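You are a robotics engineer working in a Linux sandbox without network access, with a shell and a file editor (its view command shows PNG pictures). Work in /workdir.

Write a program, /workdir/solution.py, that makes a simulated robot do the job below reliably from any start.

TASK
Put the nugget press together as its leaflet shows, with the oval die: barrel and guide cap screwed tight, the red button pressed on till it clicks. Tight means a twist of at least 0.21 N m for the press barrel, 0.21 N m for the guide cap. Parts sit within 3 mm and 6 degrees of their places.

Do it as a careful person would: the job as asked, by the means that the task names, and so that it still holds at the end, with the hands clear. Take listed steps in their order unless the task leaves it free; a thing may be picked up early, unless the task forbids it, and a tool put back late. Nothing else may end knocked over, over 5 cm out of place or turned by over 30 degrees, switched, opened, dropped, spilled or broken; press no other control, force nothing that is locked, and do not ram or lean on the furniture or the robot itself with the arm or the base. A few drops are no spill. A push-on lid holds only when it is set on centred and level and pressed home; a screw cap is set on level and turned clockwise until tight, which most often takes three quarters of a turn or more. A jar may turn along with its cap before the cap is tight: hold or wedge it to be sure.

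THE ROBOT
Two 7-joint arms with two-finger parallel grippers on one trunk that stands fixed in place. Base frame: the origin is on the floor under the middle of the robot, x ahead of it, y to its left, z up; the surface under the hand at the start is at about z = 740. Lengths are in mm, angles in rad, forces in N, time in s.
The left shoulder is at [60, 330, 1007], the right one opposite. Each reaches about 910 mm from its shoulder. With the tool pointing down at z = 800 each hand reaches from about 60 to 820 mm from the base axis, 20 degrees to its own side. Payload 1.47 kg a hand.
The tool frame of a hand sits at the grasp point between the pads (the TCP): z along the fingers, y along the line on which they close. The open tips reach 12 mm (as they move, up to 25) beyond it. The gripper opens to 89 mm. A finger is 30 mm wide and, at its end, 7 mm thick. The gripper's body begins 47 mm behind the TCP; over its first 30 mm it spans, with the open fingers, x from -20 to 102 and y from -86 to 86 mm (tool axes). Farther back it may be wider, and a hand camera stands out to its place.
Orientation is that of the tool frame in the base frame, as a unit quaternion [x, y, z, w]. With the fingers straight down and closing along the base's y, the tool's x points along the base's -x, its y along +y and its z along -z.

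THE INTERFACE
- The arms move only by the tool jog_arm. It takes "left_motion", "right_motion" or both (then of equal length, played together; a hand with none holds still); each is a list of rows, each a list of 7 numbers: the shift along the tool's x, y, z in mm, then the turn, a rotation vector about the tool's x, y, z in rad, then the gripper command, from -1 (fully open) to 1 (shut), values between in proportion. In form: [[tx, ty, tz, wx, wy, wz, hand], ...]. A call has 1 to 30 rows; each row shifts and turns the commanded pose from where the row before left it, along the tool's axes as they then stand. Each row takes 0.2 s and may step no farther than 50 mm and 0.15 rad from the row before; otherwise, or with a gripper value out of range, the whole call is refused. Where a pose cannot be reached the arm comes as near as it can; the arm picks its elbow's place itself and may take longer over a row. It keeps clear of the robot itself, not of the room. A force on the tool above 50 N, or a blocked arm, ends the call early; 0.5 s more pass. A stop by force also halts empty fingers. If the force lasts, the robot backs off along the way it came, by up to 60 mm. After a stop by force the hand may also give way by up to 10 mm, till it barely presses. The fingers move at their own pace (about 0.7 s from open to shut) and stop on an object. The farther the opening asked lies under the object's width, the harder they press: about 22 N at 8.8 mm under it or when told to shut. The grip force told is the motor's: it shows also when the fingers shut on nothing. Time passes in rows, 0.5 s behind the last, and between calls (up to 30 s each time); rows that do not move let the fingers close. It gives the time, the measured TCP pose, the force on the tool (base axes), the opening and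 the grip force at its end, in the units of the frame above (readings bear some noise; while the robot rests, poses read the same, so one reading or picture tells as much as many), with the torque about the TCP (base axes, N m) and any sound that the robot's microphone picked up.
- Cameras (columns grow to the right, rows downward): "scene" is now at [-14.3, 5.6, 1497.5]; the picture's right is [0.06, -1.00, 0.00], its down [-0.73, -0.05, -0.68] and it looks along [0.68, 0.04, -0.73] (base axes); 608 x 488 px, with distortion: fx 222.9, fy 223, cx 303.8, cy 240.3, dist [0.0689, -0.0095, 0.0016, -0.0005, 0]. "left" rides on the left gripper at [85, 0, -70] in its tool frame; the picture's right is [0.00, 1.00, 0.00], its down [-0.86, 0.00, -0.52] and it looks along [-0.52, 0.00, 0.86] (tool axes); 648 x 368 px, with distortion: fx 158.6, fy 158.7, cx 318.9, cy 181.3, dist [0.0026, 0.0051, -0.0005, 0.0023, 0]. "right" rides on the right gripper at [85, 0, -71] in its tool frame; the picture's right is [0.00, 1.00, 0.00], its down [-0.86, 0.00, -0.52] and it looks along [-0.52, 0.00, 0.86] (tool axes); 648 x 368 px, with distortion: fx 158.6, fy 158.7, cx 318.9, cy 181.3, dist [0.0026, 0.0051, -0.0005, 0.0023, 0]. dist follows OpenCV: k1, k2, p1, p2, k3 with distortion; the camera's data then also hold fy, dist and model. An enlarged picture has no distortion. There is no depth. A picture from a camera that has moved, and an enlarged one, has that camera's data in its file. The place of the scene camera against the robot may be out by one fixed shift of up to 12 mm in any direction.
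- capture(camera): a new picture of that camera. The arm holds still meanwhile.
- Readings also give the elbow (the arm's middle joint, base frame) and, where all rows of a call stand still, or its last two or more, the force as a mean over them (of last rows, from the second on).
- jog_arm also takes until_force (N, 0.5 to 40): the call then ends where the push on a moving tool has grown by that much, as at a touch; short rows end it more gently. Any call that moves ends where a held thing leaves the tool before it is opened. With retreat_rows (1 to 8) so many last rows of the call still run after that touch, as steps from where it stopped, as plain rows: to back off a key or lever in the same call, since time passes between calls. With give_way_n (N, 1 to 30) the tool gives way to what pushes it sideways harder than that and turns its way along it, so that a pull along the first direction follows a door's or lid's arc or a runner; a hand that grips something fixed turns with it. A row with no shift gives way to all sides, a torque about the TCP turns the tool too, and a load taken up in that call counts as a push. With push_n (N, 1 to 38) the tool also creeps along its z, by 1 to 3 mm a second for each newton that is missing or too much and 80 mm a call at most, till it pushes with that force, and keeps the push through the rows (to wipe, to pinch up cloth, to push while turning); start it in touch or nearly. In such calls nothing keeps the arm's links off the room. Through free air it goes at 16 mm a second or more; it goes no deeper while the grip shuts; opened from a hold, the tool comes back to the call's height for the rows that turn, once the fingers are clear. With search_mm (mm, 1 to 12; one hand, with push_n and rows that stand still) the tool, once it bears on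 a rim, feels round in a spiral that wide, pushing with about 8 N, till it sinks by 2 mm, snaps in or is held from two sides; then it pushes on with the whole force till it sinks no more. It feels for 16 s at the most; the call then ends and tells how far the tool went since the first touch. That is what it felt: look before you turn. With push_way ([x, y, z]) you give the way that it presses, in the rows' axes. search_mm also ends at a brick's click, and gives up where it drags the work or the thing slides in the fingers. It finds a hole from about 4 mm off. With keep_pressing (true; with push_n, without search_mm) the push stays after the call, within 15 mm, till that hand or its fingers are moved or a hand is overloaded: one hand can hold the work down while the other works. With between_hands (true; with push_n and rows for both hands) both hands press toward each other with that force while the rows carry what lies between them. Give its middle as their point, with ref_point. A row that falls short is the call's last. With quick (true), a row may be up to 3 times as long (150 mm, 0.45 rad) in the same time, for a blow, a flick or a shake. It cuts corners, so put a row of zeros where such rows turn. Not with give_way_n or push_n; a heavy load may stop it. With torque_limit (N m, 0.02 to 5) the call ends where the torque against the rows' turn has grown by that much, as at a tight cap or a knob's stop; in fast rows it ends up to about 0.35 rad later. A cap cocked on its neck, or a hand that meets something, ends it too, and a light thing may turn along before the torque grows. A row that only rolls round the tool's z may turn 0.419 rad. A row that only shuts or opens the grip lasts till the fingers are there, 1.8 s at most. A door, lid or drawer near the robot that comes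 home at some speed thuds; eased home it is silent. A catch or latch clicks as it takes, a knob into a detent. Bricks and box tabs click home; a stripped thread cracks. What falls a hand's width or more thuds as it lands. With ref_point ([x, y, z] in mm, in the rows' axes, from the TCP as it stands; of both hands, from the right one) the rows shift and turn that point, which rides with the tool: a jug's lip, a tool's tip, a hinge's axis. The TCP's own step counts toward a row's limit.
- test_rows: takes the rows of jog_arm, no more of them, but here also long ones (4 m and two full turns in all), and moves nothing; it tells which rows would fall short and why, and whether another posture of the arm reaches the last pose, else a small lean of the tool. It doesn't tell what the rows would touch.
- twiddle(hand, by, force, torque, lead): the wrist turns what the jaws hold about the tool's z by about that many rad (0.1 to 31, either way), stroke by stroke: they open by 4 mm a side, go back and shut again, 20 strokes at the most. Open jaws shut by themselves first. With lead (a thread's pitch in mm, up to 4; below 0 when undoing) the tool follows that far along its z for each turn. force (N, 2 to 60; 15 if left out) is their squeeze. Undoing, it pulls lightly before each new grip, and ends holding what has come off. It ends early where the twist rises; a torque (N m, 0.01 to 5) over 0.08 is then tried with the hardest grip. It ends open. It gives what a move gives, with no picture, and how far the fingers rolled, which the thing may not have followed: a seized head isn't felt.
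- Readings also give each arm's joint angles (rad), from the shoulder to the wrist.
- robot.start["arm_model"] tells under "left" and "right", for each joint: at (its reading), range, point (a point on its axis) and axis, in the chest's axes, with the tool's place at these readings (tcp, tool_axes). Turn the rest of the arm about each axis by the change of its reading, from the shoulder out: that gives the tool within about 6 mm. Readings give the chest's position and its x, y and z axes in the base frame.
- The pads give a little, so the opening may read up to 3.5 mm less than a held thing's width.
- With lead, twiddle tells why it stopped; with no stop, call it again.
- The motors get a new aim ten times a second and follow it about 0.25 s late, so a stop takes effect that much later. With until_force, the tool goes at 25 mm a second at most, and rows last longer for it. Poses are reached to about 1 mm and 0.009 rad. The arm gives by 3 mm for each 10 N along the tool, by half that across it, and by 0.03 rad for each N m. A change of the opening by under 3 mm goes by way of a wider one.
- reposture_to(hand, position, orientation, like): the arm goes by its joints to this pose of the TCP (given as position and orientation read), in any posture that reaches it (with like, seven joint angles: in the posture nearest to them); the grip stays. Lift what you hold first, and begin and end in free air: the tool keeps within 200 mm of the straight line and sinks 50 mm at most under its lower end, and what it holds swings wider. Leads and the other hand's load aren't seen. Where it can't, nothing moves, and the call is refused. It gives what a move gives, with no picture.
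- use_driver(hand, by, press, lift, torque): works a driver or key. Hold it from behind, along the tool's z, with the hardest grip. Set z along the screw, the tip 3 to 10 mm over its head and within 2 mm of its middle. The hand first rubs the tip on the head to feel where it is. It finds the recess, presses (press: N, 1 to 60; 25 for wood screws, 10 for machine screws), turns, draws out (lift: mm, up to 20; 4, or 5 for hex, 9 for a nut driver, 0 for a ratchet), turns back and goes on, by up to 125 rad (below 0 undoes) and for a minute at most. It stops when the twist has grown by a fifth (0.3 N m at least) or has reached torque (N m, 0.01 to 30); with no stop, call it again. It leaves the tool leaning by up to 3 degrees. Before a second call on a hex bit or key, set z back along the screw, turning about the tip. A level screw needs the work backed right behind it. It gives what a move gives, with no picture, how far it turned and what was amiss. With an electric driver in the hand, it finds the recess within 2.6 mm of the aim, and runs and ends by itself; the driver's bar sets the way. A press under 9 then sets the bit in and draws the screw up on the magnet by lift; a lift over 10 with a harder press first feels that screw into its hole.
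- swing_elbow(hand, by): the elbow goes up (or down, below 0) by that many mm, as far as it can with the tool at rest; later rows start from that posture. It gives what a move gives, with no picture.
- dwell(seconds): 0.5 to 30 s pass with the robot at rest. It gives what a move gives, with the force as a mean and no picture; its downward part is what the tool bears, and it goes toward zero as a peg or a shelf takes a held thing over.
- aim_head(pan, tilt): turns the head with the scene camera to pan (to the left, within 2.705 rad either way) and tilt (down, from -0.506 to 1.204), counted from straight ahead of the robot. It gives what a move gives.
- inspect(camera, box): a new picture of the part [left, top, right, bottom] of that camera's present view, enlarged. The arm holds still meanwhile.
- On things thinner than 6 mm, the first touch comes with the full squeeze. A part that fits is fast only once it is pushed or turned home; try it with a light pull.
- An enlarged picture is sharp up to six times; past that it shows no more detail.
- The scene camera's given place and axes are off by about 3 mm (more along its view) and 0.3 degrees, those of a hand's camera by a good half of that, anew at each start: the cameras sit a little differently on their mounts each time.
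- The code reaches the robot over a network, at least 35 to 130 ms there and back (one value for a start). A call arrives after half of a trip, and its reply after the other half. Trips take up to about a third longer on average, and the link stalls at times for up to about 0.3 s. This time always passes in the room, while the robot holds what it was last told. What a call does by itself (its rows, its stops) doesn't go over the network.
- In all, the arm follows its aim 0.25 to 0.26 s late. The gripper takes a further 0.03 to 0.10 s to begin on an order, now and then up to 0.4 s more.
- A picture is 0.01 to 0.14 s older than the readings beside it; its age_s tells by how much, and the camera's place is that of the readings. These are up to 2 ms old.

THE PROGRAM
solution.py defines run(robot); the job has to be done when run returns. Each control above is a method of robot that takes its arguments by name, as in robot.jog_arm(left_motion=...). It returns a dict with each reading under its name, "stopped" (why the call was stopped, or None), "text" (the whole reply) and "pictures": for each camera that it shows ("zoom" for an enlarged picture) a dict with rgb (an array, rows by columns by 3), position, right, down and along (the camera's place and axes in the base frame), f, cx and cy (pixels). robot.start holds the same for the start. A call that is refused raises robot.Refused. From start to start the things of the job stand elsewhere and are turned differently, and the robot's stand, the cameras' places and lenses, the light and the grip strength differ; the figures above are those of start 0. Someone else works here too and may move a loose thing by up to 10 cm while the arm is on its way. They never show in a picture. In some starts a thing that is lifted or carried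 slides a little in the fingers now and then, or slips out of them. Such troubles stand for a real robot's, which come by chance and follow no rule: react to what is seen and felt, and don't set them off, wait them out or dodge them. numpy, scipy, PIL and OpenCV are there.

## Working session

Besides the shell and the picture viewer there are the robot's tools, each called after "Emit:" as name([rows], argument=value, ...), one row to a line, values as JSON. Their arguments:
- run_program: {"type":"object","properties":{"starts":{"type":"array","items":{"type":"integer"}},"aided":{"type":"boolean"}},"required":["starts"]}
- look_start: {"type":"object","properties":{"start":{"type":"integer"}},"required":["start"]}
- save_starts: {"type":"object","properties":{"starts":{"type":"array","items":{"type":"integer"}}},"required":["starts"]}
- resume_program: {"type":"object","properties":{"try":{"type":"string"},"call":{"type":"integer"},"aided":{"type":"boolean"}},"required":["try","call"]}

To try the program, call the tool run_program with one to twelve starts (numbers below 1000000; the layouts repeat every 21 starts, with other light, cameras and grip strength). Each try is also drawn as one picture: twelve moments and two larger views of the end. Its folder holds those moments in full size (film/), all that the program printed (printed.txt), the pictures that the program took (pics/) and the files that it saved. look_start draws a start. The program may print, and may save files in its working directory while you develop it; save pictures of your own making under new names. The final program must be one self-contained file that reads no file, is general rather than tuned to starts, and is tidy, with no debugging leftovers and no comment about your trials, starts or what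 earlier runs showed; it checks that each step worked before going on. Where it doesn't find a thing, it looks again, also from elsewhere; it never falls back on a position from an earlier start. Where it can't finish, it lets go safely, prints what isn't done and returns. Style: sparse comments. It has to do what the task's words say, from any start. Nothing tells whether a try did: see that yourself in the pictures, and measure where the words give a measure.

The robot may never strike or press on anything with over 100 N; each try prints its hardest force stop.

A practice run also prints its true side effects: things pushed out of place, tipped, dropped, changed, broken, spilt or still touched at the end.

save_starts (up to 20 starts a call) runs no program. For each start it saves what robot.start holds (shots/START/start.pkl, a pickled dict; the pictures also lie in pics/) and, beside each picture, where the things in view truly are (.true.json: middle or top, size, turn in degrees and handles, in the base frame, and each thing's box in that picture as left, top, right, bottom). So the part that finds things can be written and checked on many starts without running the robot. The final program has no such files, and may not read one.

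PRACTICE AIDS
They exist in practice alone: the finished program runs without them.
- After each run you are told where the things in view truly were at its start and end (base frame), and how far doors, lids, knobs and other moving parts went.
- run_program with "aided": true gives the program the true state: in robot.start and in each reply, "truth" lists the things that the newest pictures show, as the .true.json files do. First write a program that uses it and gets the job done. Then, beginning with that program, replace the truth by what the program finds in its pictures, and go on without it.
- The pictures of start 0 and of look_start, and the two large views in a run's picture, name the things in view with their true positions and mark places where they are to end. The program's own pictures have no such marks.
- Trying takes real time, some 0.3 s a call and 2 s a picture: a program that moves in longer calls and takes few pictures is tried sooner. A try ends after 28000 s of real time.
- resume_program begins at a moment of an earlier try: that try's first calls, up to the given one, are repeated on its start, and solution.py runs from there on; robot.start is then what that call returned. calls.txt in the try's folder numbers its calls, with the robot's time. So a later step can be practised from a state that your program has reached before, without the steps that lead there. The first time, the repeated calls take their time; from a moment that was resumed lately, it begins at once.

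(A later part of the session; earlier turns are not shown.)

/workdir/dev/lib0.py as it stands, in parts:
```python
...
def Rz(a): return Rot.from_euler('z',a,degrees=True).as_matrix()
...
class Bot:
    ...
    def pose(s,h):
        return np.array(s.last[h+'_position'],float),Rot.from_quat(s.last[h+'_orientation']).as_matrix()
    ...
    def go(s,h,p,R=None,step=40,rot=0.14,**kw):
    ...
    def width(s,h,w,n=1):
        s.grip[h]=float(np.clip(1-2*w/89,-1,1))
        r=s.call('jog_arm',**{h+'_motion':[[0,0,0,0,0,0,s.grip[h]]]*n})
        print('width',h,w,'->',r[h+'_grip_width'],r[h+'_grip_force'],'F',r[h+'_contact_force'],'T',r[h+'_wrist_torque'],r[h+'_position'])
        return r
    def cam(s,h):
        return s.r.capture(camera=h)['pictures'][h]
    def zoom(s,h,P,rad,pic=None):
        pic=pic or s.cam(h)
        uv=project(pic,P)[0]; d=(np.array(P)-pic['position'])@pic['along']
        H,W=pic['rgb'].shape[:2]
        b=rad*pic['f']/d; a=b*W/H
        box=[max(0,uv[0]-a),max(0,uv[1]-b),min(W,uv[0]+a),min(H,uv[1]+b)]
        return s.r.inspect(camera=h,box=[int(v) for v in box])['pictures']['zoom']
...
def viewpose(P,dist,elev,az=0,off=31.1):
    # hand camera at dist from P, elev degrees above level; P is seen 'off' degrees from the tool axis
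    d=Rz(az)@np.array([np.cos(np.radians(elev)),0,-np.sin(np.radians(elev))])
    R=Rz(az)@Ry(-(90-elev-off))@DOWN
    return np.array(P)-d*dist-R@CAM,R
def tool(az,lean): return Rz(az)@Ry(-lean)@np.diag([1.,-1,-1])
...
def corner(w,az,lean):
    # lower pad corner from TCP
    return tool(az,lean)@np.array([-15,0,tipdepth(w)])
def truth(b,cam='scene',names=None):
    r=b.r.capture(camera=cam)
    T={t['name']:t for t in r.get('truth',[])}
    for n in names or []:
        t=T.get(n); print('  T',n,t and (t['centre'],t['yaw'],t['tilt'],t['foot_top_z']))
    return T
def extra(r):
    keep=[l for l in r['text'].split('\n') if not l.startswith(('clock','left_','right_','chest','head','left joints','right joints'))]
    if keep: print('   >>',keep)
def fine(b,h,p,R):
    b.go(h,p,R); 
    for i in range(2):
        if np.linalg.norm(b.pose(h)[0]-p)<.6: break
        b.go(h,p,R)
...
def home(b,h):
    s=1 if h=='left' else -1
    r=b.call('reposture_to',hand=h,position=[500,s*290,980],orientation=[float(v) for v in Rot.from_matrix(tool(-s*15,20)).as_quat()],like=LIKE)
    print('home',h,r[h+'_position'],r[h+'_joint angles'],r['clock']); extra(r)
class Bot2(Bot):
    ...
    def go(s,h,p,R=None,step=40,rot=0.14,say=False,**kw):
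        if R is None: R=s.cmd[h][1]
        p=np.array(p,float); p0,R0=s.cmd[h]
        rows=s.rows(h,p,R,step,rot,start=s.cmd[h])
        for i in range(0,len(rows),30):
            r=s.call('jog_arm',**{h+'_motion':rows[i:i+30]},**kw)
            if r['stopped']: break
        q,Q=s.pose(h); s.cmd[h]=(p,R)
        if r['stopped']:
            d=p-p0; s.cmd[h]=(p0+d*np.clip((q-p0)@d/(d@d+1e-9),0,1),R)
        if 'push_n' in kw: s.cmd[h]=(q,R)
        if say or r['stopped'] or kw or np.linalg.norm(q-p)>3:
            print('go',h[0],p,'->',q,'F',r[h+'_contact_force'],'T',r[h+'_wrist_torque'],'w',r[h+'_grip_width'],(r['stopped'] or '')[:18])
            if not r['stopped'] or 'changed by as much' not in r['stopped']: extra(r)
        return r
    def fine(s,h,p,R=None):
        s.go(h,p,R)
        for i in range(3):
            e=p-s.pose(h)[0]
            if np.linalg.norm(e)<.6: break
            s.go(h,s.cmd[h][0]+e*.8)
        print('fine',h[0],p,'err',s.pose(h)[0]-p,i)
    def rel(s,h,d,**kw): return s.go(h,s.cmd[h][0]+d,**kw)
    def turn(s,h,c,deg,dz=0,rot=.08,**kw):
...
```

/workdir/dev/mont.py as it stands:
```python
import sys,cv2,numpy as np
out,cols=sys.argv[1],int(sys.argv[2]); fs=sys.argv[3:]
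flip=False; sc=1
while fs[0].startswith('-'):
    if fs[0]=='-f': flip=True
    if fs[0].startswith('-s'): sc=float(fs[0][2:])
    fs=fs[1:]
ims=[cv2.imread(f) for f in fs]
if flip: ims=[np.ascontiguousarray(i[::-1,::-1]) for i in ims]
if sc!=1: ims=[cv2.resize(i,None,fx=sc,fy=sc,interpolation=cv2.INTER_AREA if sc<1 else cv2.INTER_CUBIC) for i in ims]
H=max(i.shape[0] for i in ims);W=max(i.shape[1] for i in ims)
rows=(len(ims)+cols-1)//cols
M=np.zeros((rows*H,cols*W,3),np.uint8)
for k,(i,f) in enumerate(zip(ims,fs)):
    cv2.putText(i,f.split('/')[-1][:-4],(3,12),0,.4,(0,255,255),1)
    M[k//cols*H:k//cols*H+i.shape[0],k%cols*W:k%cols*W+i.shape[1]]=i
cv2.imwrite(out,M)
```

```bash
cd /workdir; cat $(ls -d runs/* | tail -1)/printed.txt | cut -c1-330 | head -32
```

```text
width left 72 -> 71.6 0.0 F [-0.2, 0.1, -0.1] T [-0.01, 0.03, 0.0] [717.4, 27.5, 848.4]
go l [722.94  32.85 858.42] -> [723.7  29.4 856.9] F [-0.3, 0.0, -0.1] T [-0.01, -0.01, 0.04] w 71.6 
go l [722.78  33.51 858.97] -> [723.7  30.7 858.2] F [-0.2, 0.2, -0.3] T [0.01, 0.01, 0.04] w 71.6 
fine l [723.5   30.23 857.58] err [0.2  0.47 0.62] 2
width left 0 -> 55.9 22.0 F [-0.6, -0.4, 0.6] T [0.02, 0.03, -0.02] [723.8, 30.5, 858.1]
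turn -90 got -90.6 [724.5  26.3 856.9] F [-2.7, -0.3, -0.6] T [-0.05, 0.23, 0.04] w 55.5
  dwell [724.5, 26.3, 856.9] [-4.1, 1.1, 0.7] [-0.05, 0.23, 0.01] 55.5 21.2
  T press barrel ([723.0, 30.0, 830.0], 53.0, 0, [797.0, 863.0])
  T oval die ([723.0, 30.0, 793.0], -95.0, 0, [790.0, 796.0])
  T nugget press stand ([713.0, 30.0, 772.0], -90.0, 0, [740.0, 804.0])
width left 72 -> 72.4 0.1 F [1.1, 0.7, -0.1] T [-0.04, -0.02, -0.06] [727.2, 27.0, 856.8]
turn 90 got 89.8 [723.6  30.1 858.6] F [0.8, -0.3, -0.2] T [0.02, 0.03, 0.02] w 72.4
width left 0 -> 55.3 21.7 F [0.4, 0.4, -0.1] T [-0.04, -0.04, 0.08] [723.4, 30.5, 858.4]
turn -90 got -90.5 [724.5  27.  857. ] F [-7.0, 2.8, 1.9] T [0.1, 0.12, 0.01] w 54.9
  dwell [724.5, 27.0, 857.0] [-6.0, 2.6, 1.9] [0.05, 0.2, 0.04] 54.9 20.6
  T press barrel ([723.0, 30.0, 829.0], -31.0, 0, [796.0, 862.0])
  T oval die ([723.0, 30.0, 793.0], -95.0, 0, [790.0, 796.0])
  T nugget press stand ([713.0, 30.0, 772.0], -90.0, 0, [740.0, 804.0])
width left 72 -> 71.5 0.0 F [0.9, 0.0, 0.3] T [0.01, -0.03, 0.0] [724.5, 26.9, 857.0]
turn 90 got 89.5 [723.6  29.8 857.6] F [0.3, -0.8, 0.7] T [0.02, -0.02, -0.01] w 71.5
width left 0 -> 54.8 21.9 F [-3.9, 2.3, 0.9] T [-0.06, 0.03, -0.03] [723.4, 30.3, 857.5]
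turn -90 got -20.7 [723.6  30.3 857.3] F [-0.3, 0.5, 0.0] T [0.0, -0.02, -0.16] w 54.8
   >> ['stopped in row 5 (left hand): the torque grew by the amount asked; the commanded pose is now the measured one']
  dwell [723.6, 30.3, 857.3] [-0.7, -0.3, -0.6] [-0.01, -0.03, -0.17] 54.8 21.6
  T press barrel ([723.0, 30.0, 829.0], -51.0, 0, [796.0, 862.0])
  T oval die ([723.0, 30.0, 793.0], -95.0, 0, [790.0, 796.0])
  T nugget press stand ([713.0, 30.0, 772.0], -90.0, 0, [740.0, 804.0])
turn -15 got -0.4 [723.6  30.3 857.2] F [-0.3, 0.2, 0.2] T [0.0, 0.04, -0.06] w 54.8
   >> ['stopped in row 4 (left hand): the torque grew by the amount asked; the commanded pose is now the measured one']
  dwell [723.6, 30.3, 857.2] [0.0, 0.0, -0.2] [0.05, -0.03, -0.07] 54.8 22.0
  T press barrel ([723.0, 30.0, 829.0], -52.0, 0, [796.0, 862.0])
  T oval die ([723.0, 30.0, 793.0], -95.0, 0, [790.0, 796.0])
```

```bash
cd /workdir
cat > dev/t1.py <<'E'
def run(robot):
    b=Bot2(robot); h='left'
    ring=np.array([723,30,0])
    b.width(h,80); b.rel(h,[0,0,100]); home(b,h); b.cmd[h]=(np.array([500,290,980.]),tool(-15,20))
    def pick(h,c,z,w,az,lean,back=2,wopen=None):
        R=tool(az,lean); u=Rz(az)@[1,0,0]
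        off=-corner(w,az,lean)-back*u+[0,0,z]
        p=np.array([c[0],c[1],740])+off
        b.width(h,wopen or w+22); b.go(h,p+[0,0,70],R); b.fine(h,p); b.width(h,0); b.cam(h)
        return off
    off=pick(h,[735,253],85,10,-15,30)
    b.rel(h,[0,0,135],step=15); truth(b,h,['press piston'])
    b.go(h,ring+[0,0,875]+off,step=20); b.fine(h,ring+[0,0,866]+off); truth(b,h,['press piston']); b.zoom(h,ring+[0,0,862],45)
    b.go(h,ring+[0,0,790]+off,step=3,until_force=3); truth(b,h,['press piston'])
    b.width(h,40); b.rel(h,[0,0,60]); truth(b,h,['press piston']); b.zoom(h,ring+[0,0,900],45)
    b.go(h,[500,290,980.],tool(-15,20))
    h='right'; home(b,h); b.cmd[h]=(np.array([500,-290,980.]),tool(15,20))
    off=pick(h,[584,-89],1.5,63,20,35)
    b.rel(h,[0,0,190],step=20); truth(b,h,['guide cap'])
    off=Rz(45)@off; R=tool(65,35)
    b.go(h,ring+[0,0,930]+off,R,step=20); b.fine(h,ring+[0,0,912]+off); truth(b,h,['guide cap']); b.zoom(h,ring+[0,0,930],45)
    b.go(h,ring+[0,0,850]+off,step=2.5,until_force=4); truth(b,h,['guide cap'])
    b.rel(h,[0,0,-1])
    for k in range(10):
        r=b.turn(h,ring,-80,dz=-.7,torque_limit=0.3)
        truth(b,h,['guide cap'])
        if r['stopped']: break
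        b.width(h,78); b.turn(h,ring,80,rot=.14); b.width(h,0)
    for lim in (.3,.45,.6):
        r=b.turn(h,ring,-15,rot=.01,torque_limit=lim)
        truth(b,h,['guide cap','press barrel'])
    b.width(h,85); b.rel(h,[0,0,80]); b.go(h,[500,-290,980.],tool(15,20))
E
cat dev/lib0.py dev/t1.py > solution.py
```

```text
(no output)
```

Emit:
resume_program(try="009_start0", call=171, aided=true)

```text
start 0: the program ran to its end; ended at 409 s after 99 calls; force stops 0; side effects: none; picture: runs/010_start0/film.png
truly, at the start (base frame, mm): catch pan middle [722.0, -132.0, 751.0], turned -93.0 degrees; oval die middle [608.0, 189.0, 758.0], turned -57.0 degrees; press piston middle [735.0, 253.0, 801.0], turned -86.0 degrees; portion sleeve middle [559.0, -181.0, 747.0], turned 176.0 degrees; press handle middle [691.0, -207.0, 747.0], turned -6.0 degrees; press barrel middle [704.0, 158.0, 773.0], turned -88.0 degrees; guide cap middle [584.0, -89.0, 753.0], turned 85.0 degrees; handle button middle [603.0, -159.0, 748.0], turned 33.0 degrees; die board middle [598.0, 231.0, 747.0], turned -77.0 degrees; noodle die middle [588.0, 272.0, 758.0], turned -77.0 degrees; nugget press stand middle [713.0, 30.0, 772.0], turned -90.0 degrees; party box cover middle [628.0, -372.0, 757.0], turned 0.0 degrees; enamel pot cover middle [598.0, 440.0, 761.0], turned -90.0 degrees
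truly, at the end (base frame, mm): catch pan middle [710.0, 30.0, 765.0], turned -91.0 degrees; press piston middle [723.0, 30.0, 857.0], turned -86.0 degrees; portion sleeve middle [559.0, -181.0, 747.0], turned 176.0 degrees; press handle middle [691.0, -207.0, 747.0], turned -6.0 degrees; press barrel middle [723.0, 30.0, 829.0], turned -60.0 degrees; guide cap middle [723.0, 30.0, 866.0], turned 131.0 degrees; handle button middle [603.0, -159.0, 748.0], turned 33.0 degrees; noodle die middle [588.0, 272.0, 758.0], turned -77.0 degrees; die board middle [598.0, 231.0, 747.0], turned -77.0 degrees; party box cover middle [628.0, -372.0, 757.0], turned 0.0 degrees; enamel pot cover middle [598.0, 440.0, 761.0], turned -90.0 degrees; gold divider middle [568.0, -507.0, 768.0], turned -90.0 degrees; gold divider middle [568.0, -537.0, 768.0], turned -90.0 degrees; divider holder middle [568.0, -522.0, 749.0], turned -90.0 degrees; gauze strainer middle [726.0, 362.0, 752.0], turned -90.0 degrees; oil filter pot middle [723.0, 525.0, 790.0], turned -90.0 degrees
h right 0 -> 62.9 22.3 F [4.0, -0.7, 1.7] T [0.04, 0.06, 0.03] [723.0, 30.0, 887.3]
turn -80 got -80.1 [722.7  30.  886.6] F [2.1, -4.3, 1.7] T [0.06, -0.12, 0.04] w 62.0
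  T guide cap ([723.0, 30.0, 868.0], -65.0, 0, [855.0, 881.0])
width right 78 -> 78.3 0.0 F [0.9, 0.5, -0.3] T [0.01, 0.02, -0.01] [722.6, 30.0, 886.6]
turn 80 got 79.9 [721.2  33.6 885.3] F [-0.2, -0.5, -1.1] T [0.0, -0.05, 0.01] w 78.3
width right 0 -> 62.4 21.9 F [1.8, -0.9, 0.2] T [-0.05, -0.1, 0.04] [723.8, 31.6, 886.5]
turn -80 got -80.2 [723.7  30.  885.7] F [9.8, -1.9, -0.6] T [-0.12, -0.22, 0.06] w 62.4
  T guide cap ([723.0, 30.0, 867.0], -143.0, 0, [854.0, 880.0])
width right 78 -> 78.3 0.1 F [-0.3, 0.2, 0.8] T [0.01, -0.03, 0.0] [723.7, 29.9, 885.6]
turn 80 got 79.8 [719.6  33.9 885.9] F [0.3, 0.7, 0.0] T [0.0, 0.03, -0.01] w 78.3
width right 0 -> 62.3 21.8 F [3.7, -0.9, 1.4] T [-0.05, -0.1, 0.02] [723.1, 30.9, 887.2]
turn -80 got -79.2 [723.   30.2 886.7] F [0.6, 0.4, -0.5] T [0.01, -0.02, -0.13] w 62.3
   >> ['stopped in row 18 (right hand): the torque grew by the amount asked; the commanded pose is now the measured one']
  T guide cap ([723.0, 30.0, 866.0], 139.0, 0, [853.0, 879.0])
turn -15 got -0.6 [723.1  30.2 886.8] F [-0.4, 0.1, 0.2] T [-0.01, -0.02, -0.08] w 62.0
   >> ['stopped in row 4 (right hand): the torque grew by the amount asked; the commanded pose is now the measured one']
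  T guide cap ([723.0, 30.0, 866.0], 139.0, 0, [853.0, 879.0])
  T press barrel ([723.0, 30.0, 829.0], -60.0, 0, [796.0, 862.0])
turn -15 got -9.8 [723.7  30.  887.1] F [0.0, -0.4, 0.0] T [0.03, -0.03, -0.15] w 62.0
   >> ['stopped in row 20 (right hand): the torque grew by the amount asked; the commanded pose is now the measured one']
  T guide cap ([723.0, 30.0, 866.0], 131.0, 0, [853.0, 879.0])
  T press barrel ([723.0, 30.0, 829.0], -60.0, 0, [796.0, 862.0])
turn -15 got -13.7 [724.1  29.9 887.5] F [-1.2, -3.8, 2.6] T [-0.14, 0.05, 0.48] w 60.8
  T guide cap ([723.0, 30.0, 866.0], 130.0, 0, [853.0, 879.0])
  T press barrel ([723.0, 30.0, 829.0], -60.0, 0, [796.0, 862.0])
width right 85 -> 84.7 0.0 F [-0.1, -0.1, 0.6] T [-0.03, 0.0, 0.01] [724.1, 30.1, 887.3]
go r [723.68  29.82 967.1 ] -> [720.8  29.5 954.9] F [-0.3, 1.1, -0.3] T [0.02, -0.05, -0.01] w 84.7 
   >> ['right hand out of reach, approached as far as the arm can: row 2 (row 2: the arm is stretched; short by 11.0 mm and 0.0 rad)']
go r [ 500. -290.  980.] -> [ 499.5 -290.   966.1] F [0.0, 0.1, 0.1] T [0.06, 0.0, 0.01] w 84.7
```

```bash
cd /workdir; cat $(ls -d runs/* | tail -1)/printed.txt | grep -v ^width | cut -c1-230 | head -32
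```

```text
home left [500.1, 289.0, 980.2] [0.086, -0.328, -0.016, 2.452, 0.098, 0.675, -0.258] 254.3
fine l [733.54 253.39 854.15] err [0.06 1.41 0.35] 2
  T press piston ([734.0, 254.0, 936.0], -86.0, 0, [875.0, 997.0])
fine l [721.54  30.39 980.15] err [-0.14  0.41  0.25] 1
  T press piston ([722.0, 30.0, 928.0], -86.0, 0, [866.0, 989.0])
go l [721.54  30.39 904.15] -> [722.2  30.5 909.9] F [0.0, -0.2, -0.2] T [0.03, 0.0, -0.01] w 9.2 stopped in row 26 
  T press piston ([723.0, 30.0, 857.0], -86.0, 0, [796.0, 918.0])
  T press piston ([723.0, 30.0, 857.0], -86.0, 0, [796.0, 918.0])
home right [500.6, -289.4, 979.9] [0.093, -0.326, -0.021, 2.452, 0.093, 0.674, -0.251] 282.4
fine r [583.26 -89.27 765.91] err [0.24 0.57 0.19] 2
  T guide cap ([584.0, -89.0, 943.0], 85.0, 0, [930.0, 956.0])
fine r [722.67  29.29 937.91] err [0.33 0.21 0.29] 2
  T guide cap ([723.0, 30.0, 925.0], 130.0, 0, [912.0, 938.0])
go r [722.67  29.29 875.91] -> [722.9  29.3 885.4] F [-0.5, 0.4, -1.1] T [0.0, 0.02, 0.02] w 63.2 stopped in row 23 
  T guide cap ([723.0, 30.0, 872.0], 131.0, 0, [859.0, 885.0])
turn -80 got -80.2 [722.   30.5 884.8] F [-2.2, -0.5, -1.3] T [-0.02, 0.11, 0.02] w 63.2
  T guide cap ([723.0, 30.0, 872.0], 50.0, 0, [859.0, 885.0])
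turn 80 got 80.1 [722.4  29.7 886.2] F [0.3, 0.1, 1.2] T [-0.04, -0.01, 0.0] w 78.0
turn -80 got -79.8 [722.1  30.3 884.9] F [-1.7, -1.0, 0.5] T [0.01, 0.05, -0.02] w 62.4
  T guide cap ([723.0, 30.0, 871.0], -29.0, 0, [858.0, 884.0])
turn 80 got 80.1 [723.   30.3 885. ] F [0.6, -0.3, -0.1] T [0.03, 0.0, 0.02] w 77.5
turn -80 got -79.9 [723.5  30.1 884.9] F [3.6, 0.2, -0.2] T [-0.02, -0.08, 0.02] w 62.7
  T guide cap ([723.0, 30.0, 870.0], -109.0, 0, [857.0, 883.0])
turn 80 got 80.0 [722.   30.3 885.4] F [-0.6, 0.6, -0.2] T [0.02, -0.05, -0.02] w 78.3
turn -80 got -80.0 [721.5  30.8 885.4] F [3.3, -1.5, 0.6] T [0.04, -0.09, 0.04] w 62.3
  T guide cap ([723.0, 30.0, 870.0], 174.0, 0, [857.0, 883.0])
turn 80 got 80.1 [721.7  31.1 886.2] F [-0.8, 0.3, 0.5] T [0.01, 0.0, -0.02] w 78.4
turn -80 got -79.8 [722.9  30.3 885.8] F [3.3, -2.0, 0.2] T [0.02, -0.08, 0.05] w 63.0
  T guide cap ([723.0, 30.0, 869.0], 94.0, 0, [856.0, 882.0])
turn 80 got 79.8 [721.   31.2 885.2] F [-0.7, 0.7, 1.1] T [0.01, 0.0, 0.02] w 78.1
turn -80 got -80.0 [722.7  30.4 885.4] F [3.2, -2.8, 0.7] T [0.01, -0.01, 0.01] w 62.8
  T guide cap ([723.0, 30.0, 868.0], 15.0, 0, [855.0, 881.0])
```

```bash
cd /workdir
tail -1 runs/010_start0/calls.txt
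cat > dev/t1.py <<'E'
def run(robot):
    b=Bot2(robot)
    ring=np.array([723,30,0])
    def pick(h,c,z,w,az,lean,back=2,wopen=None):
        R=tool(az,lean); u=Rz(az)@[1,0,0]
        off=-corner(w,az,lean)-back*u+[0,0,z]
        p=np.array([c[0],c[1],740])+off
        b.width(h,wopen or w+22); b.go(h,p+[0,0,70],R); b.zoom(h,[c[0],c[1],750],30); b.fine(h,p); b.width(h,0); b.cam(h)
        return off
    h='right'; home(b,h); b.cmd[h]=(np.array([500,-290,980.]),tool(15,20))
    off=pick(h,[559,-181],1.5,18,20,35)
    b.rel(h,[0,0,190],step=20); truth(b,h,['portion sleeve'])
    b.go(h,ring+[0,0,930]+off,step=20); b.fine(h,ring+[0,0,922]+off); truth(b,h,['portion sleeve']); b.zoom(h,ring+[0,0,930],25)
    b.go(h,ring+[0,0,875]+off,step=2,until_force=3); truth(b,h,['portion sleeve'])
    b.width(h,40); b.rel(h,[0,0,50]);truth(b,h,['portion sleeve']); b.zoom(h,ring+[0,0,910],25)
    b.go(h,[620,-200,950],tool(0,35))
    off=pick(h,[691,-207],1.5,22,-6,35)
    b.rel(h,[0,0,190],step=20); truth(b,h,['press handle'])
    off=Rz(66)@off; R=tool(60,35)
    b.go(h,ring+[0,0,930]+off,R,step=20); b.fine(h,ring+[0,0,922]+off); truth(b,h,['press handle']); b.zoom(h,ring+[0,0,930],45)
    b.go(h,ring+[0,0,890]+off,step=2,until_force=3); truth(b,h,['press handle'])
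    b.rel(h,[0,0,.5]); b.turn(h,ring,30); truth(b,h,['press handle']); print(b.last['right_joint angles'])
    b.width(h,45); b.rel(h,[0,-60,30]);truth(b,h,['press handle']); b.zoom(h,ring+[0,0,910],55)
    b.go(h,[620,-200,950],tool(0,35))
    off=pick(h,[603,-159],1.5,21,20,35)
    b.rel(h,[0,0,190],step=20); truth(b,h,['handle button'])
    b.go(h,ring+[0,0,930]+off,step=20); b.fine(h,ring+[0,0,922]+off); truth(b,h,['handle button']); b.zoom(h,ring+[0,0,930],25)
    b.go(h,ring+[0,0,900]+off,step=1,until_force=3); truth(b,h,['handle button'])
    for i in range(7):
        r=b.rel(h,[0,0,-1.5],say=True); truth(b,h,['handle button'])
    b.width(h,45); b.rel(h,[-30,-20,40]);truth(b,h,['handle button','press handle']); b.zoom(h,ring+[0,0,910],55)
    b.go(h,*viewpose(ring+[0,0,900],200,15,20,-10)[:1],tool(20,70)) if 0 else None
E
cat dev/lib0.py dev/t1.py > solution.py
```

```text
270 409.2 s jog_arm
```

Emit:
resume_program(try="010_start0", call=270, aided=true)

```text
start 0: the program ran to its end; ended at 484 s after 97 calls; force stops 0; side effects: none; picture: runs/011_start0/film.png
truly, at the start (base frame, mm): catch pan middle [722.0, -132.0, 751.0], turned -93.0 degrees; oval die middle [608.0, 189.0, 758.0], turned -57.0 degrees; press piston middle [735.0, 253.0, 801.0], turned -86.0 degrees; portion sleeve middle [559.0, -181.0, 747.0], turned 176.0 degrees; press handle middle [691.0, -207.0, 747.0], turned -6.0 degrees; press barrel middle [704.0, 158.0, 773.0], turned -88.0 degrees; guide cap middle [584.0, -89.0, 753.0], turned 85.0 degrees; handle button middle [603.0, -159.0, 748.0], turned 33.0 degrees; die board middle [598.0, 231.0, 747.0], turned -77.0 degrees; noodle die middle [588.0, 272.0, 758.0], turned -77.0 degrees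; nugget press stand middle [713.0, 30.0, 772.0], turned -90.0 degrees; party box cover middle [628.0, -372.0, 757.0], turned 0.0 degrees; enamel pot cover middle [598.0, 440.0, 761.0], turned -90.0 degrees
truly, at the end (base frame, mm): catch pan middle [710.0, 30.0, 765.0], turned -91.0 degrees; oval die middle [723.0, 30.0, 793.0], turned -95.0 degrees; portion sleeve middle [723.0, 30.0, 886.0], turned 176.0 degrees; press handle middle [723.0, 30.0, 900.0], turned 90.0 degrees; press barrel middle [723.0, 30.0, 829.0], turned -60.0 degrees; guide cap middle [723.0, 30.0, 866.0], turned 130.0 degrees; handle button middle [723.0, 30.0, 916.0], turned 32.0 degrees; nugget press stand middle [713.0, 30.0, 772.0], turned -90.0 degrees; noodle die middle [588.0, 272.0, 758.0], turned -77.0 degrees; nugget press leaflet middle [893.0, 46.0, 873.0], turned -90.0 degrees; die board middle [598.0, 231.0, 747.0], turned -77.0 degrees; enamel pot cover middle [598.0, 440.0, 761.0], turned -90.0 degrees; gauze strainer middle [726.0, 362.0, 752.0], turned -90.0 degrees; oil filter pot middle [723.0, 525.0, 790.0], turned -90.0 degrees; charcoal cartridge middle [588.0, 630.0, 761.0], turned -90.0 degrees; party box cover middle [628.0, -372.0, 757.0], turned 0.0 degrees
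[720.8  26.  923.6] F [-1.0, 0.5, 1.4] T [-0.01, 0.01, -0.02] w 22.1 stopped in row 16 
  T press handle ([723.0, 29.0, 900.0], 60.0, 0, [893.0, 908.0])
turn 30 got 29.9 [721.7  25.  925.4] F [0.7, 0.2, -0.2] T [0.03, -0.01, -0.02] w 22.1
  T press handle ([722.0, 29.0, 902.0], 90.0, 0, [895.0, 909.0])
[0.082, 1.018, 0.572, 0.887, 0.105, 1.089, -1.257]
width right 45 -> 45.3 0.1 F [-1.1, 0.0, 0.4] T [0.01, -0.02, -0.02] [721.7, 25.3, 925.1]
  T press handle ([722.0, 30.0, 900.0], 90.0, 0, [893.0, 907.0])
width right 43 -> 43.2 0.2 F [0.1, 0.6, 0.6] T [0.02, 0.0, -0.02] [618.7, -198.9, 950.0]
fine r [ 599.23 -160.37  770.52] err [-0.43  0.47  0.48] 2
width right 0 -> 20.9 22.0 F [-0.5, 0.6, -0.1] T [0.0, 0.01, -0.02] [598.9, -160.4, 770.9]
  T handle button ([603.0, -160.0, 938.0], 32.0, 0, [930.0, 946.0])
fine r [719.23  28.63 952.52] err [ 0.77  0.17 -0.72] 2
  T handle button ([724.0, 30.0, 929.0], 32.0, 0, [921.0, 937.0])
go r [719.23  28.63 930.52] -> [719.2  28.2 938.5] F [-0.2, 0.2, 0.4] T [-0.01, 0.01, 0.0] w 20.9 stopped in row 17 
  T handle button ([723.0, 29.0, 916.0], 32.0, 0, [908.0, 924.0])
go r [719.99  28.57 936.93] -> [719.1  28.  938.5] F [0.1, 1.7, 0.6] T [0.05, -0.02, 0.0] w 20.9 
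  T handle button ([723.0, 29.0, 916.0], 32.0, 0, [908.0, 924.0])
go r [719.99  28.57 935.43] -> [719.2  28.1 938.5] F [0.0, 1.5, 2.5] T [0.02, 0.0, -0.02] w 20.9 
  T handle button ([723.0, 29.0, 916.0], 32.0, 0, [908.0, 924.0])
go r [719.99  28.57 933.93] -> [719.3  28.  938.5] F [-0.6, 2.3, 4.1] T [0.04, 0.07, 0.01] w 20.9 
  T handle button ([723.0, 29.0, 916.0], 32.0, 0, [908.0, 924.0])
go r [719.99  28.57 932.43] -> [719.4  28.  938.5] F [-1.0, 1.1, 5.3] T [0.02, 0.02, -0.03] w 20.9 
  T handle button ([723.0, 29.0, 916.0], 32.0, 0, [908.0, 924.0])
go r [719.99  28.57 930.93] -> [719.2  28.1 938.4] F [-0.6, 1.7, 7.4] T [0.0, -0.09, 0.0] w 20.9 
  T handle button ([723.0, 29.0, 916.0], 32.0, 0, [908.0, 924.0])
go r [719.99  28.57 929.43] -> [719.1  28.3 938.4] F [-0.7, -0.5, 8.2] T [-0.06, 0.02, 0.05] w 20.9 
  T handle button ([723.0, 30.0, 916.0], 32.0, 0, [908.0, 924.0])
go r [719.99  28.57 927.93] -> [719.1  28.3 938.3] F [-1.5, 0.5, 8.9] T [-0.02, 0.01, -0.02] w 20.9 
  T handle button ([723.0, 30.0, 916.0], 32.0, 0, [908.0, 924.0])
width right 45 -> 45.0 0.1 F [-0.5, -0.4, 1.3] T [0.03, -0.04, 0.03] [719.1, 28.0, 938.3]
  T handle button ([723.0, 30.0, 916.0], 32.0, 0, [908.0, 924.0])
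  T press handle ([723.0, 30.0, 900.0], 90.0, 0, [893.0, 907.0])
```

```bash
cd /workdir; R=$(ls -d runs/* | tail -1); cat $R/printed.txt | grep -v ^width | cut -c1-200 | head -26; python3 dev/mont.py /tmp/m1.png 3 $(ls $R/pics/*zoom.png | tail -9)
```

```text
home right [500.1, -290.0, 980.3] [0.096, -0.328, -0.028, 2.454, 0.091, 0.674, -0.253] 403.8
fine r [ 555.19 -182.39  770.58] err [0.51 0.69 0.12] 2
  T portion sleeve ([559.0, -180.0, 938.0], 176.0, 0, [931.0, 945.0])
fine r [719.19  28.61 952.58] err [ 0.21  0.09 -0.28] 1
  T portion sleeve ([722.0, 30.0, 929.0], 176.0, 0, [922.0, 936.0])
go r [719.19  28.61 905.58] -> [718.9  28.5 910.2] F [0.1, 0.3, 0.6] T [0.02, -0.01, 0.01] w 19.1 stopped in row 24 
  T portion sleeve ([722.0, 30.0, 886.0], 176.0, 0, [879.0, 894.0])
  T portion sleeve ([722.0, 30.0, 886.0], 176.0, 0, [879.0, 893.0])
fine r [ 687.06 -206.59  770.46] err [ 0.24  0.09 -0.26] 1
  T press handle ([688.0, -207.0, 935.0], -6.0, 0, [928.0, 942.0])
fine r [721.02  26.57 952.46] err [-0.02  0.13 -0.46] 2
  T press handle ([723.0, 30.0, 929.0], 60.0, 0, [922.0, 936.0])
go r [721.02  26.57 920.46] -> [720.8  26.  923.6] F [-1.0, 0.5, 1.4] T [-0.01, 0.01, -0.02] w 22.1 stopped in row 16 
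  T press handle ([723.0, 29.0, 900.0], 60.0, 0, [893.0, 908.0])
turn 30 got 29.9 [721.7  25.  925.4] F [0.7, 0.2, -0.2] T [0.03, -0.01, -0.02] w 22.1
  T press handle ([722.0, 29.0, 902.0], 90.0, 0, [895.0, 909.0])
[0.082, 1.018, 0.572, 0.887, 0.105, 1.089, -1.257]
  T press handle ([722.0, 30.0, 900.0], 90.0, 0, [893.0, 907.0])
fine r [ 599.23 -160.37  770.52] err [-0.43  0.47  0.48] 2
  T handle button ([603.0, -160.0, 938.0], 32.0, 0, [930.0, 946.0])
fine r [719.23  28.63 952.52] err [ 0.77  0.17 -0.72] 2
  T handle button ([724.0, 30.0, 929.0], 32.0, 0, [921.0, 937.0])
go r [719.23  28.63 930.52] -> [719.2  28.2 938.5] F [-0.2, 0.2, 0.4] T [-0.01, 0.01, 0.0] w 20.9 stopped in row 17 
  T handle button ([723.0, 29.0, 916.0], 32.0, 0, [908.0, 924.0])
go r [719.99  28.57 936.93] -> [719.1  28.  938.5] F [0.1, 1.7, 0.6] T [0.05, -0.02, 0.0] w 20.9 
  T handle button ([723.0, 29.0, 916.0], 32.0, 0, [908.0, 924.0])
```

View /tmp/m1.png

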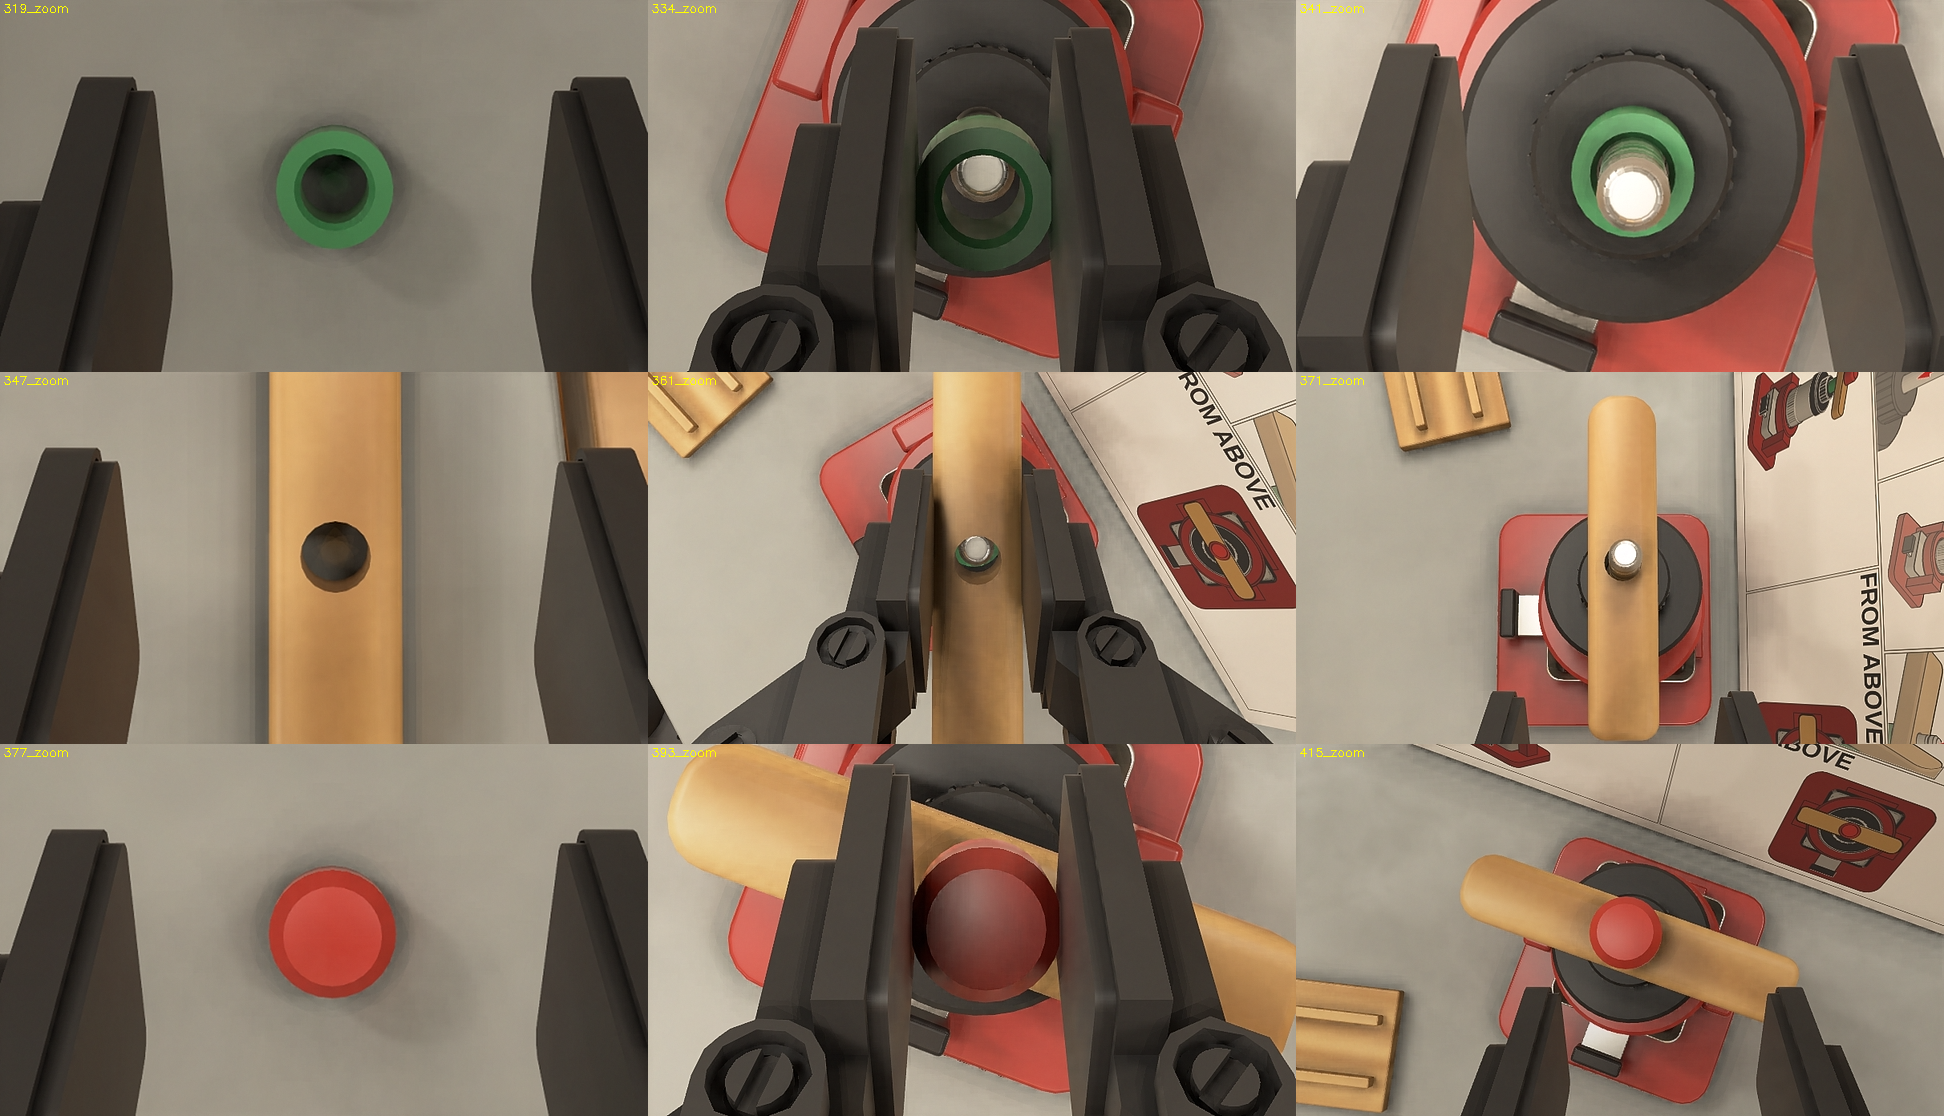

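```bash
cd /workdir; sed -n '338,348p' runs/011_start0/calls.txt; sed -i "s/if not r\['stopped'\] or 'changed by as much' not in r\['stopped'\]: extra(r)/extra(r)/; s/('clock','left_','right_'/('stopped in row','clock','left_','right_'/" dev/lib0.py
cat > dev/t1.py <<'E'
def run(robot):
    b=Bot2(robot); h='right'; print(b.pose(h)[0])
    r=b.rel(h,[0,0,-22],step=1,until_force=3); truth(b,h,['handle button']); print(r.keys())
    for i in range(9):
        r=b.rel(h,[0,0,-3],say=True); truth(b,h,['handle button'])
    b.rel(h,[0,0,27],say=True)
    for i in range(4):
        r=b.rel(h,[0,0,3],say=True); truth(b,h,['handle button','press piston'])
E
cat dev/lib0.py dev/t1.py > solution.py
```

```text
338 465.3 s capture
339 468.2 s jog_arm
340 469.0 s jog_arm
341 469.8 s jog_arm
342 470.5 s jog_arm
343 471.2 s jog_arm
344 471.3 s capture
345 471.3 s capture
346 471.4 s inspect
347 475.4 s jog_arm
348 475.5 s capture
```

Emit:
resume_program(try="011_start0", call=346, aided=true)

```text
start 0: the program ran to its end; ended at 486 s after 29 calls; force stops 0; side effects: press end is still touched; picture: runs/012_start0/film.png
truly, at the start (base frame, mm): catch pan middle [722.0, -132.0, 751.0], turned -93.0 degrees; oval die middle [608.0, 189.0, 758.0], turned -57.0 degrees; press piston middle [735.0, 253.0, 801.0], turned -86.0 degrees; portion sleeve middle [559.0, -181.0, 747.0], turned 176.0 degrees; press handle middle [691.0, -207.0, 747.0], turned -6.0 degrees; press barrel middle [704.0, 158.0, 773.0], turned -88.0 degrees; guide cap middle [584.0, -89.0, 753.0], turned 85.0 degrees; handle button middle [603.0, -159.0, 748.0], turned 33.0 degrees; die board middle [598.0, 231.0, 747.0], turned -77.0 degrees; noodle die middle [588.0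, 272.0, 758.0], turned -77.0 degrees; nugget press stand middle [713.0, 30.0, 772.0], turned -90.0 degrees; party box cover middle [628.0, -372.0, 757.0], turned 0.0 degrees; enamel pot cover middle [598.0, 440.0, 761.0], turned -90.0 degrees
truly, at the end (base frame, mm): catch pan middle [710.0, 30.0, 765.0], turned -91.0 degrees; portion sleeve middle [723.0, 30.0, 886.0], turned 176.0 degrees; press handle middle [722.0, 29.0, 900.0], turned 90.0 degrees; press barrel middle [723.0, 30.0, 829.0], turned -60.0 degrees; guide cap middle [723.0, 30.0, 866.0], turned 130.0 degrees; handle button middle [722.0, 29.0, 929.0], turned 31.0 degrees; nugget press stand middle [713.0, 30.0, 772.0], turned -90.0 degrees; nugget press leaflet middle [893.0, 46.0, 873.0], turned -90.0 degrees; noodle die middle [588.0, 272.0, 758.0], turned -77.0 degrees; die board middle [598.0, 231.0, 747.0], turned -77.0 degrees; enamel pot cover middle [598.0, 440.0, 761.0], turned -90.0 degrees; gauze strainer middle [726.0, 362.0, 752.0], turned -90.0 degrees; oil filter pot middle [723.0, 525.0, 790.0], turned -90.0 degrees; charcoal cartridge middle [588.0, 630.0, 761.0], turned -90.0 degrees
gles', 'right_elbow', "right joints allow a turn about the tool's z of", 'chest position', 'chest axes', 'head pan, tilt', 'heard', 'stopped in row 17 (right hand)', 'truth', 'pictures'])
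go r [719.8  28.6 935.1] -> [719.5  28.1 938.2] F [0.5, 1.3, 2.9] T [0.04, -0.02, 0.0] w 20.7 
  T handle button ([723.0, 29.0, 916.0], 32.0, 0, [908.0, 924.0])
go r [719.8  28.6 932.1] -> [719.6  28.2 938.1] F [-0.7, 0.8, 5.3] T [0.0, 0.07, -0.01] w 20.7 
  T handle button ([723.0, 29.0, 916.0], 32.0, 0, [908.0, 924.0])
go r [719.8  28.6 929.1] -> [719.9  28.3 938.1] F [-1.7, -0.3, 8.8] T [0.01, 0.0, 0.0] w 20.7 
  T handle button ([723.0, 30.0, 916.0], 32.0, 0, [908.0, 924.0])
go r [719.8  28.6 926.1] -> [719.7  28.4 938. ] F [-2.1, 0.0, 10.0] T [-0.05, -0.01, 0.03] w 20.7 
  T handle button ([723.0, 30.0, 916.0], 32.0, 0, [908.0, 924.0])
go r [719.8  28.6 923.1] -> [720.   28.8 936.5] F [-1.8, -0.8, 12.4] T [-0.02, 0.04, 0.01] w 20.7 
  T handle button ([723.0, 30.0, 916.0], 32.0, 0, [908.0, 924.0])
go r [719.8  28.6 920.1] -> [720.3  29.  936.5] F [-1.7, -0.7, 15.8] T [-0.05, 0.02, 0.03] w 20.7 
  T handle button ([724.0, 30.0, 916.0], 32.0, 0, [908.0, 924.0])
go r [719.8  28.6 917.1] -> [720.1  29.  936.4] F [-2.3, -1.0, 18.1] T [-0.07, 0.02, 0.04] w 20.7 
  T handle button ([724.0, 30.0, 916.0], 32.0, 0, [908.0, 924.0])
go r [719.8  28.6 914.1] -> [720.3  29.1 936.4] F [-3.3, -2.1, 20.0] T [-0.06, -0.03, -0.01] w 20.7 
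  T handle button ([724.0, 30.0, 916.0], 32.0, 0, [908.0, 924.0])
go r [719.8  28.6 911.1] -> [720.7  29.1 936.3] F [-5.8, -5.2, 25.3] T [-0.15, 0.02, -0.01] w 20.7 
  T handle button ([724.0, 31.0, 916.0], 32.0, 1, [908.0, 924.0])
go r [719.8  28.6 938.1] -> [719.   28.2 936.6] F [3.2, 3.1, -0.6] T [0.11, -0.11, 0.05] w 20.7 
go r [719.8  28.6 941.1] -> [719.1  28.1 936.9] F [2.5, 3.7, -4.2] T [0.17, -0.05, 0.02] w 20.7 
  T handle button ([722.0, 29.0, 916.0], 31.0, 1, [908.0, 925.0])
  T press piston None
go r [719.8  28.6 944.1] -> [719.2  28.1 943.4] F [0.0, 0.7, -1.0] T [0.04, 0.02, 0.01] w 20.7 
  T handle button ([722.0, 29.0, 923.0], 31.0, 1, [915.0, 931.0])
  T press piston None
go r [719.8  28.6 947.1] -> [719.1  27.8 946. ] F [1.9, 2.2, -2.5] T [0.12, 0.0, -0.01] w 20.7 
  T handle button ([722.0, 29.0, 926.0], 31.0, 1, [917.0, 934.0])
  T press piston None
go r [719.8  28.6 950.1] -> [719.4  27.8 949.6] F [0.4, 0.0, -2.1] T [0.06, 0.02, -0.02] w 20.7 
  T handle button ([722.0, 29.0, 929.0], 31.0, 1, [921.0, 937.0])
  T press piston None
```

```bash
cd /workdir; head -5 runs/012_start0/printed.txt | cut -c1-300
```

```text
[719.8  28.6 951.9]
go r [719.8  28.6 929.9] -> [719.5  28.4 938.1] F [0.4, -0.4, 1.1] T [0.03, 0.0, 0.01] w 20.7 stopped in row 17 
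   >> ['heard: snap']
  T handle button ([723.0, 30.0, 916.0], 32.0, 0, [908.0, 924.0])
dict_keys(['stopped', 'text', 'clock', 'left_position', 'left_orientation', 'left_contact_force', 'left_wrist_torque', 'left_grip_width', 'left_grip_force', 'left_joint angles', 'left_elbow', 'right_position', 'right_orientation', 'right_contact_force', 'right_wrist_torque', 'right_grip_width', 'rig
```

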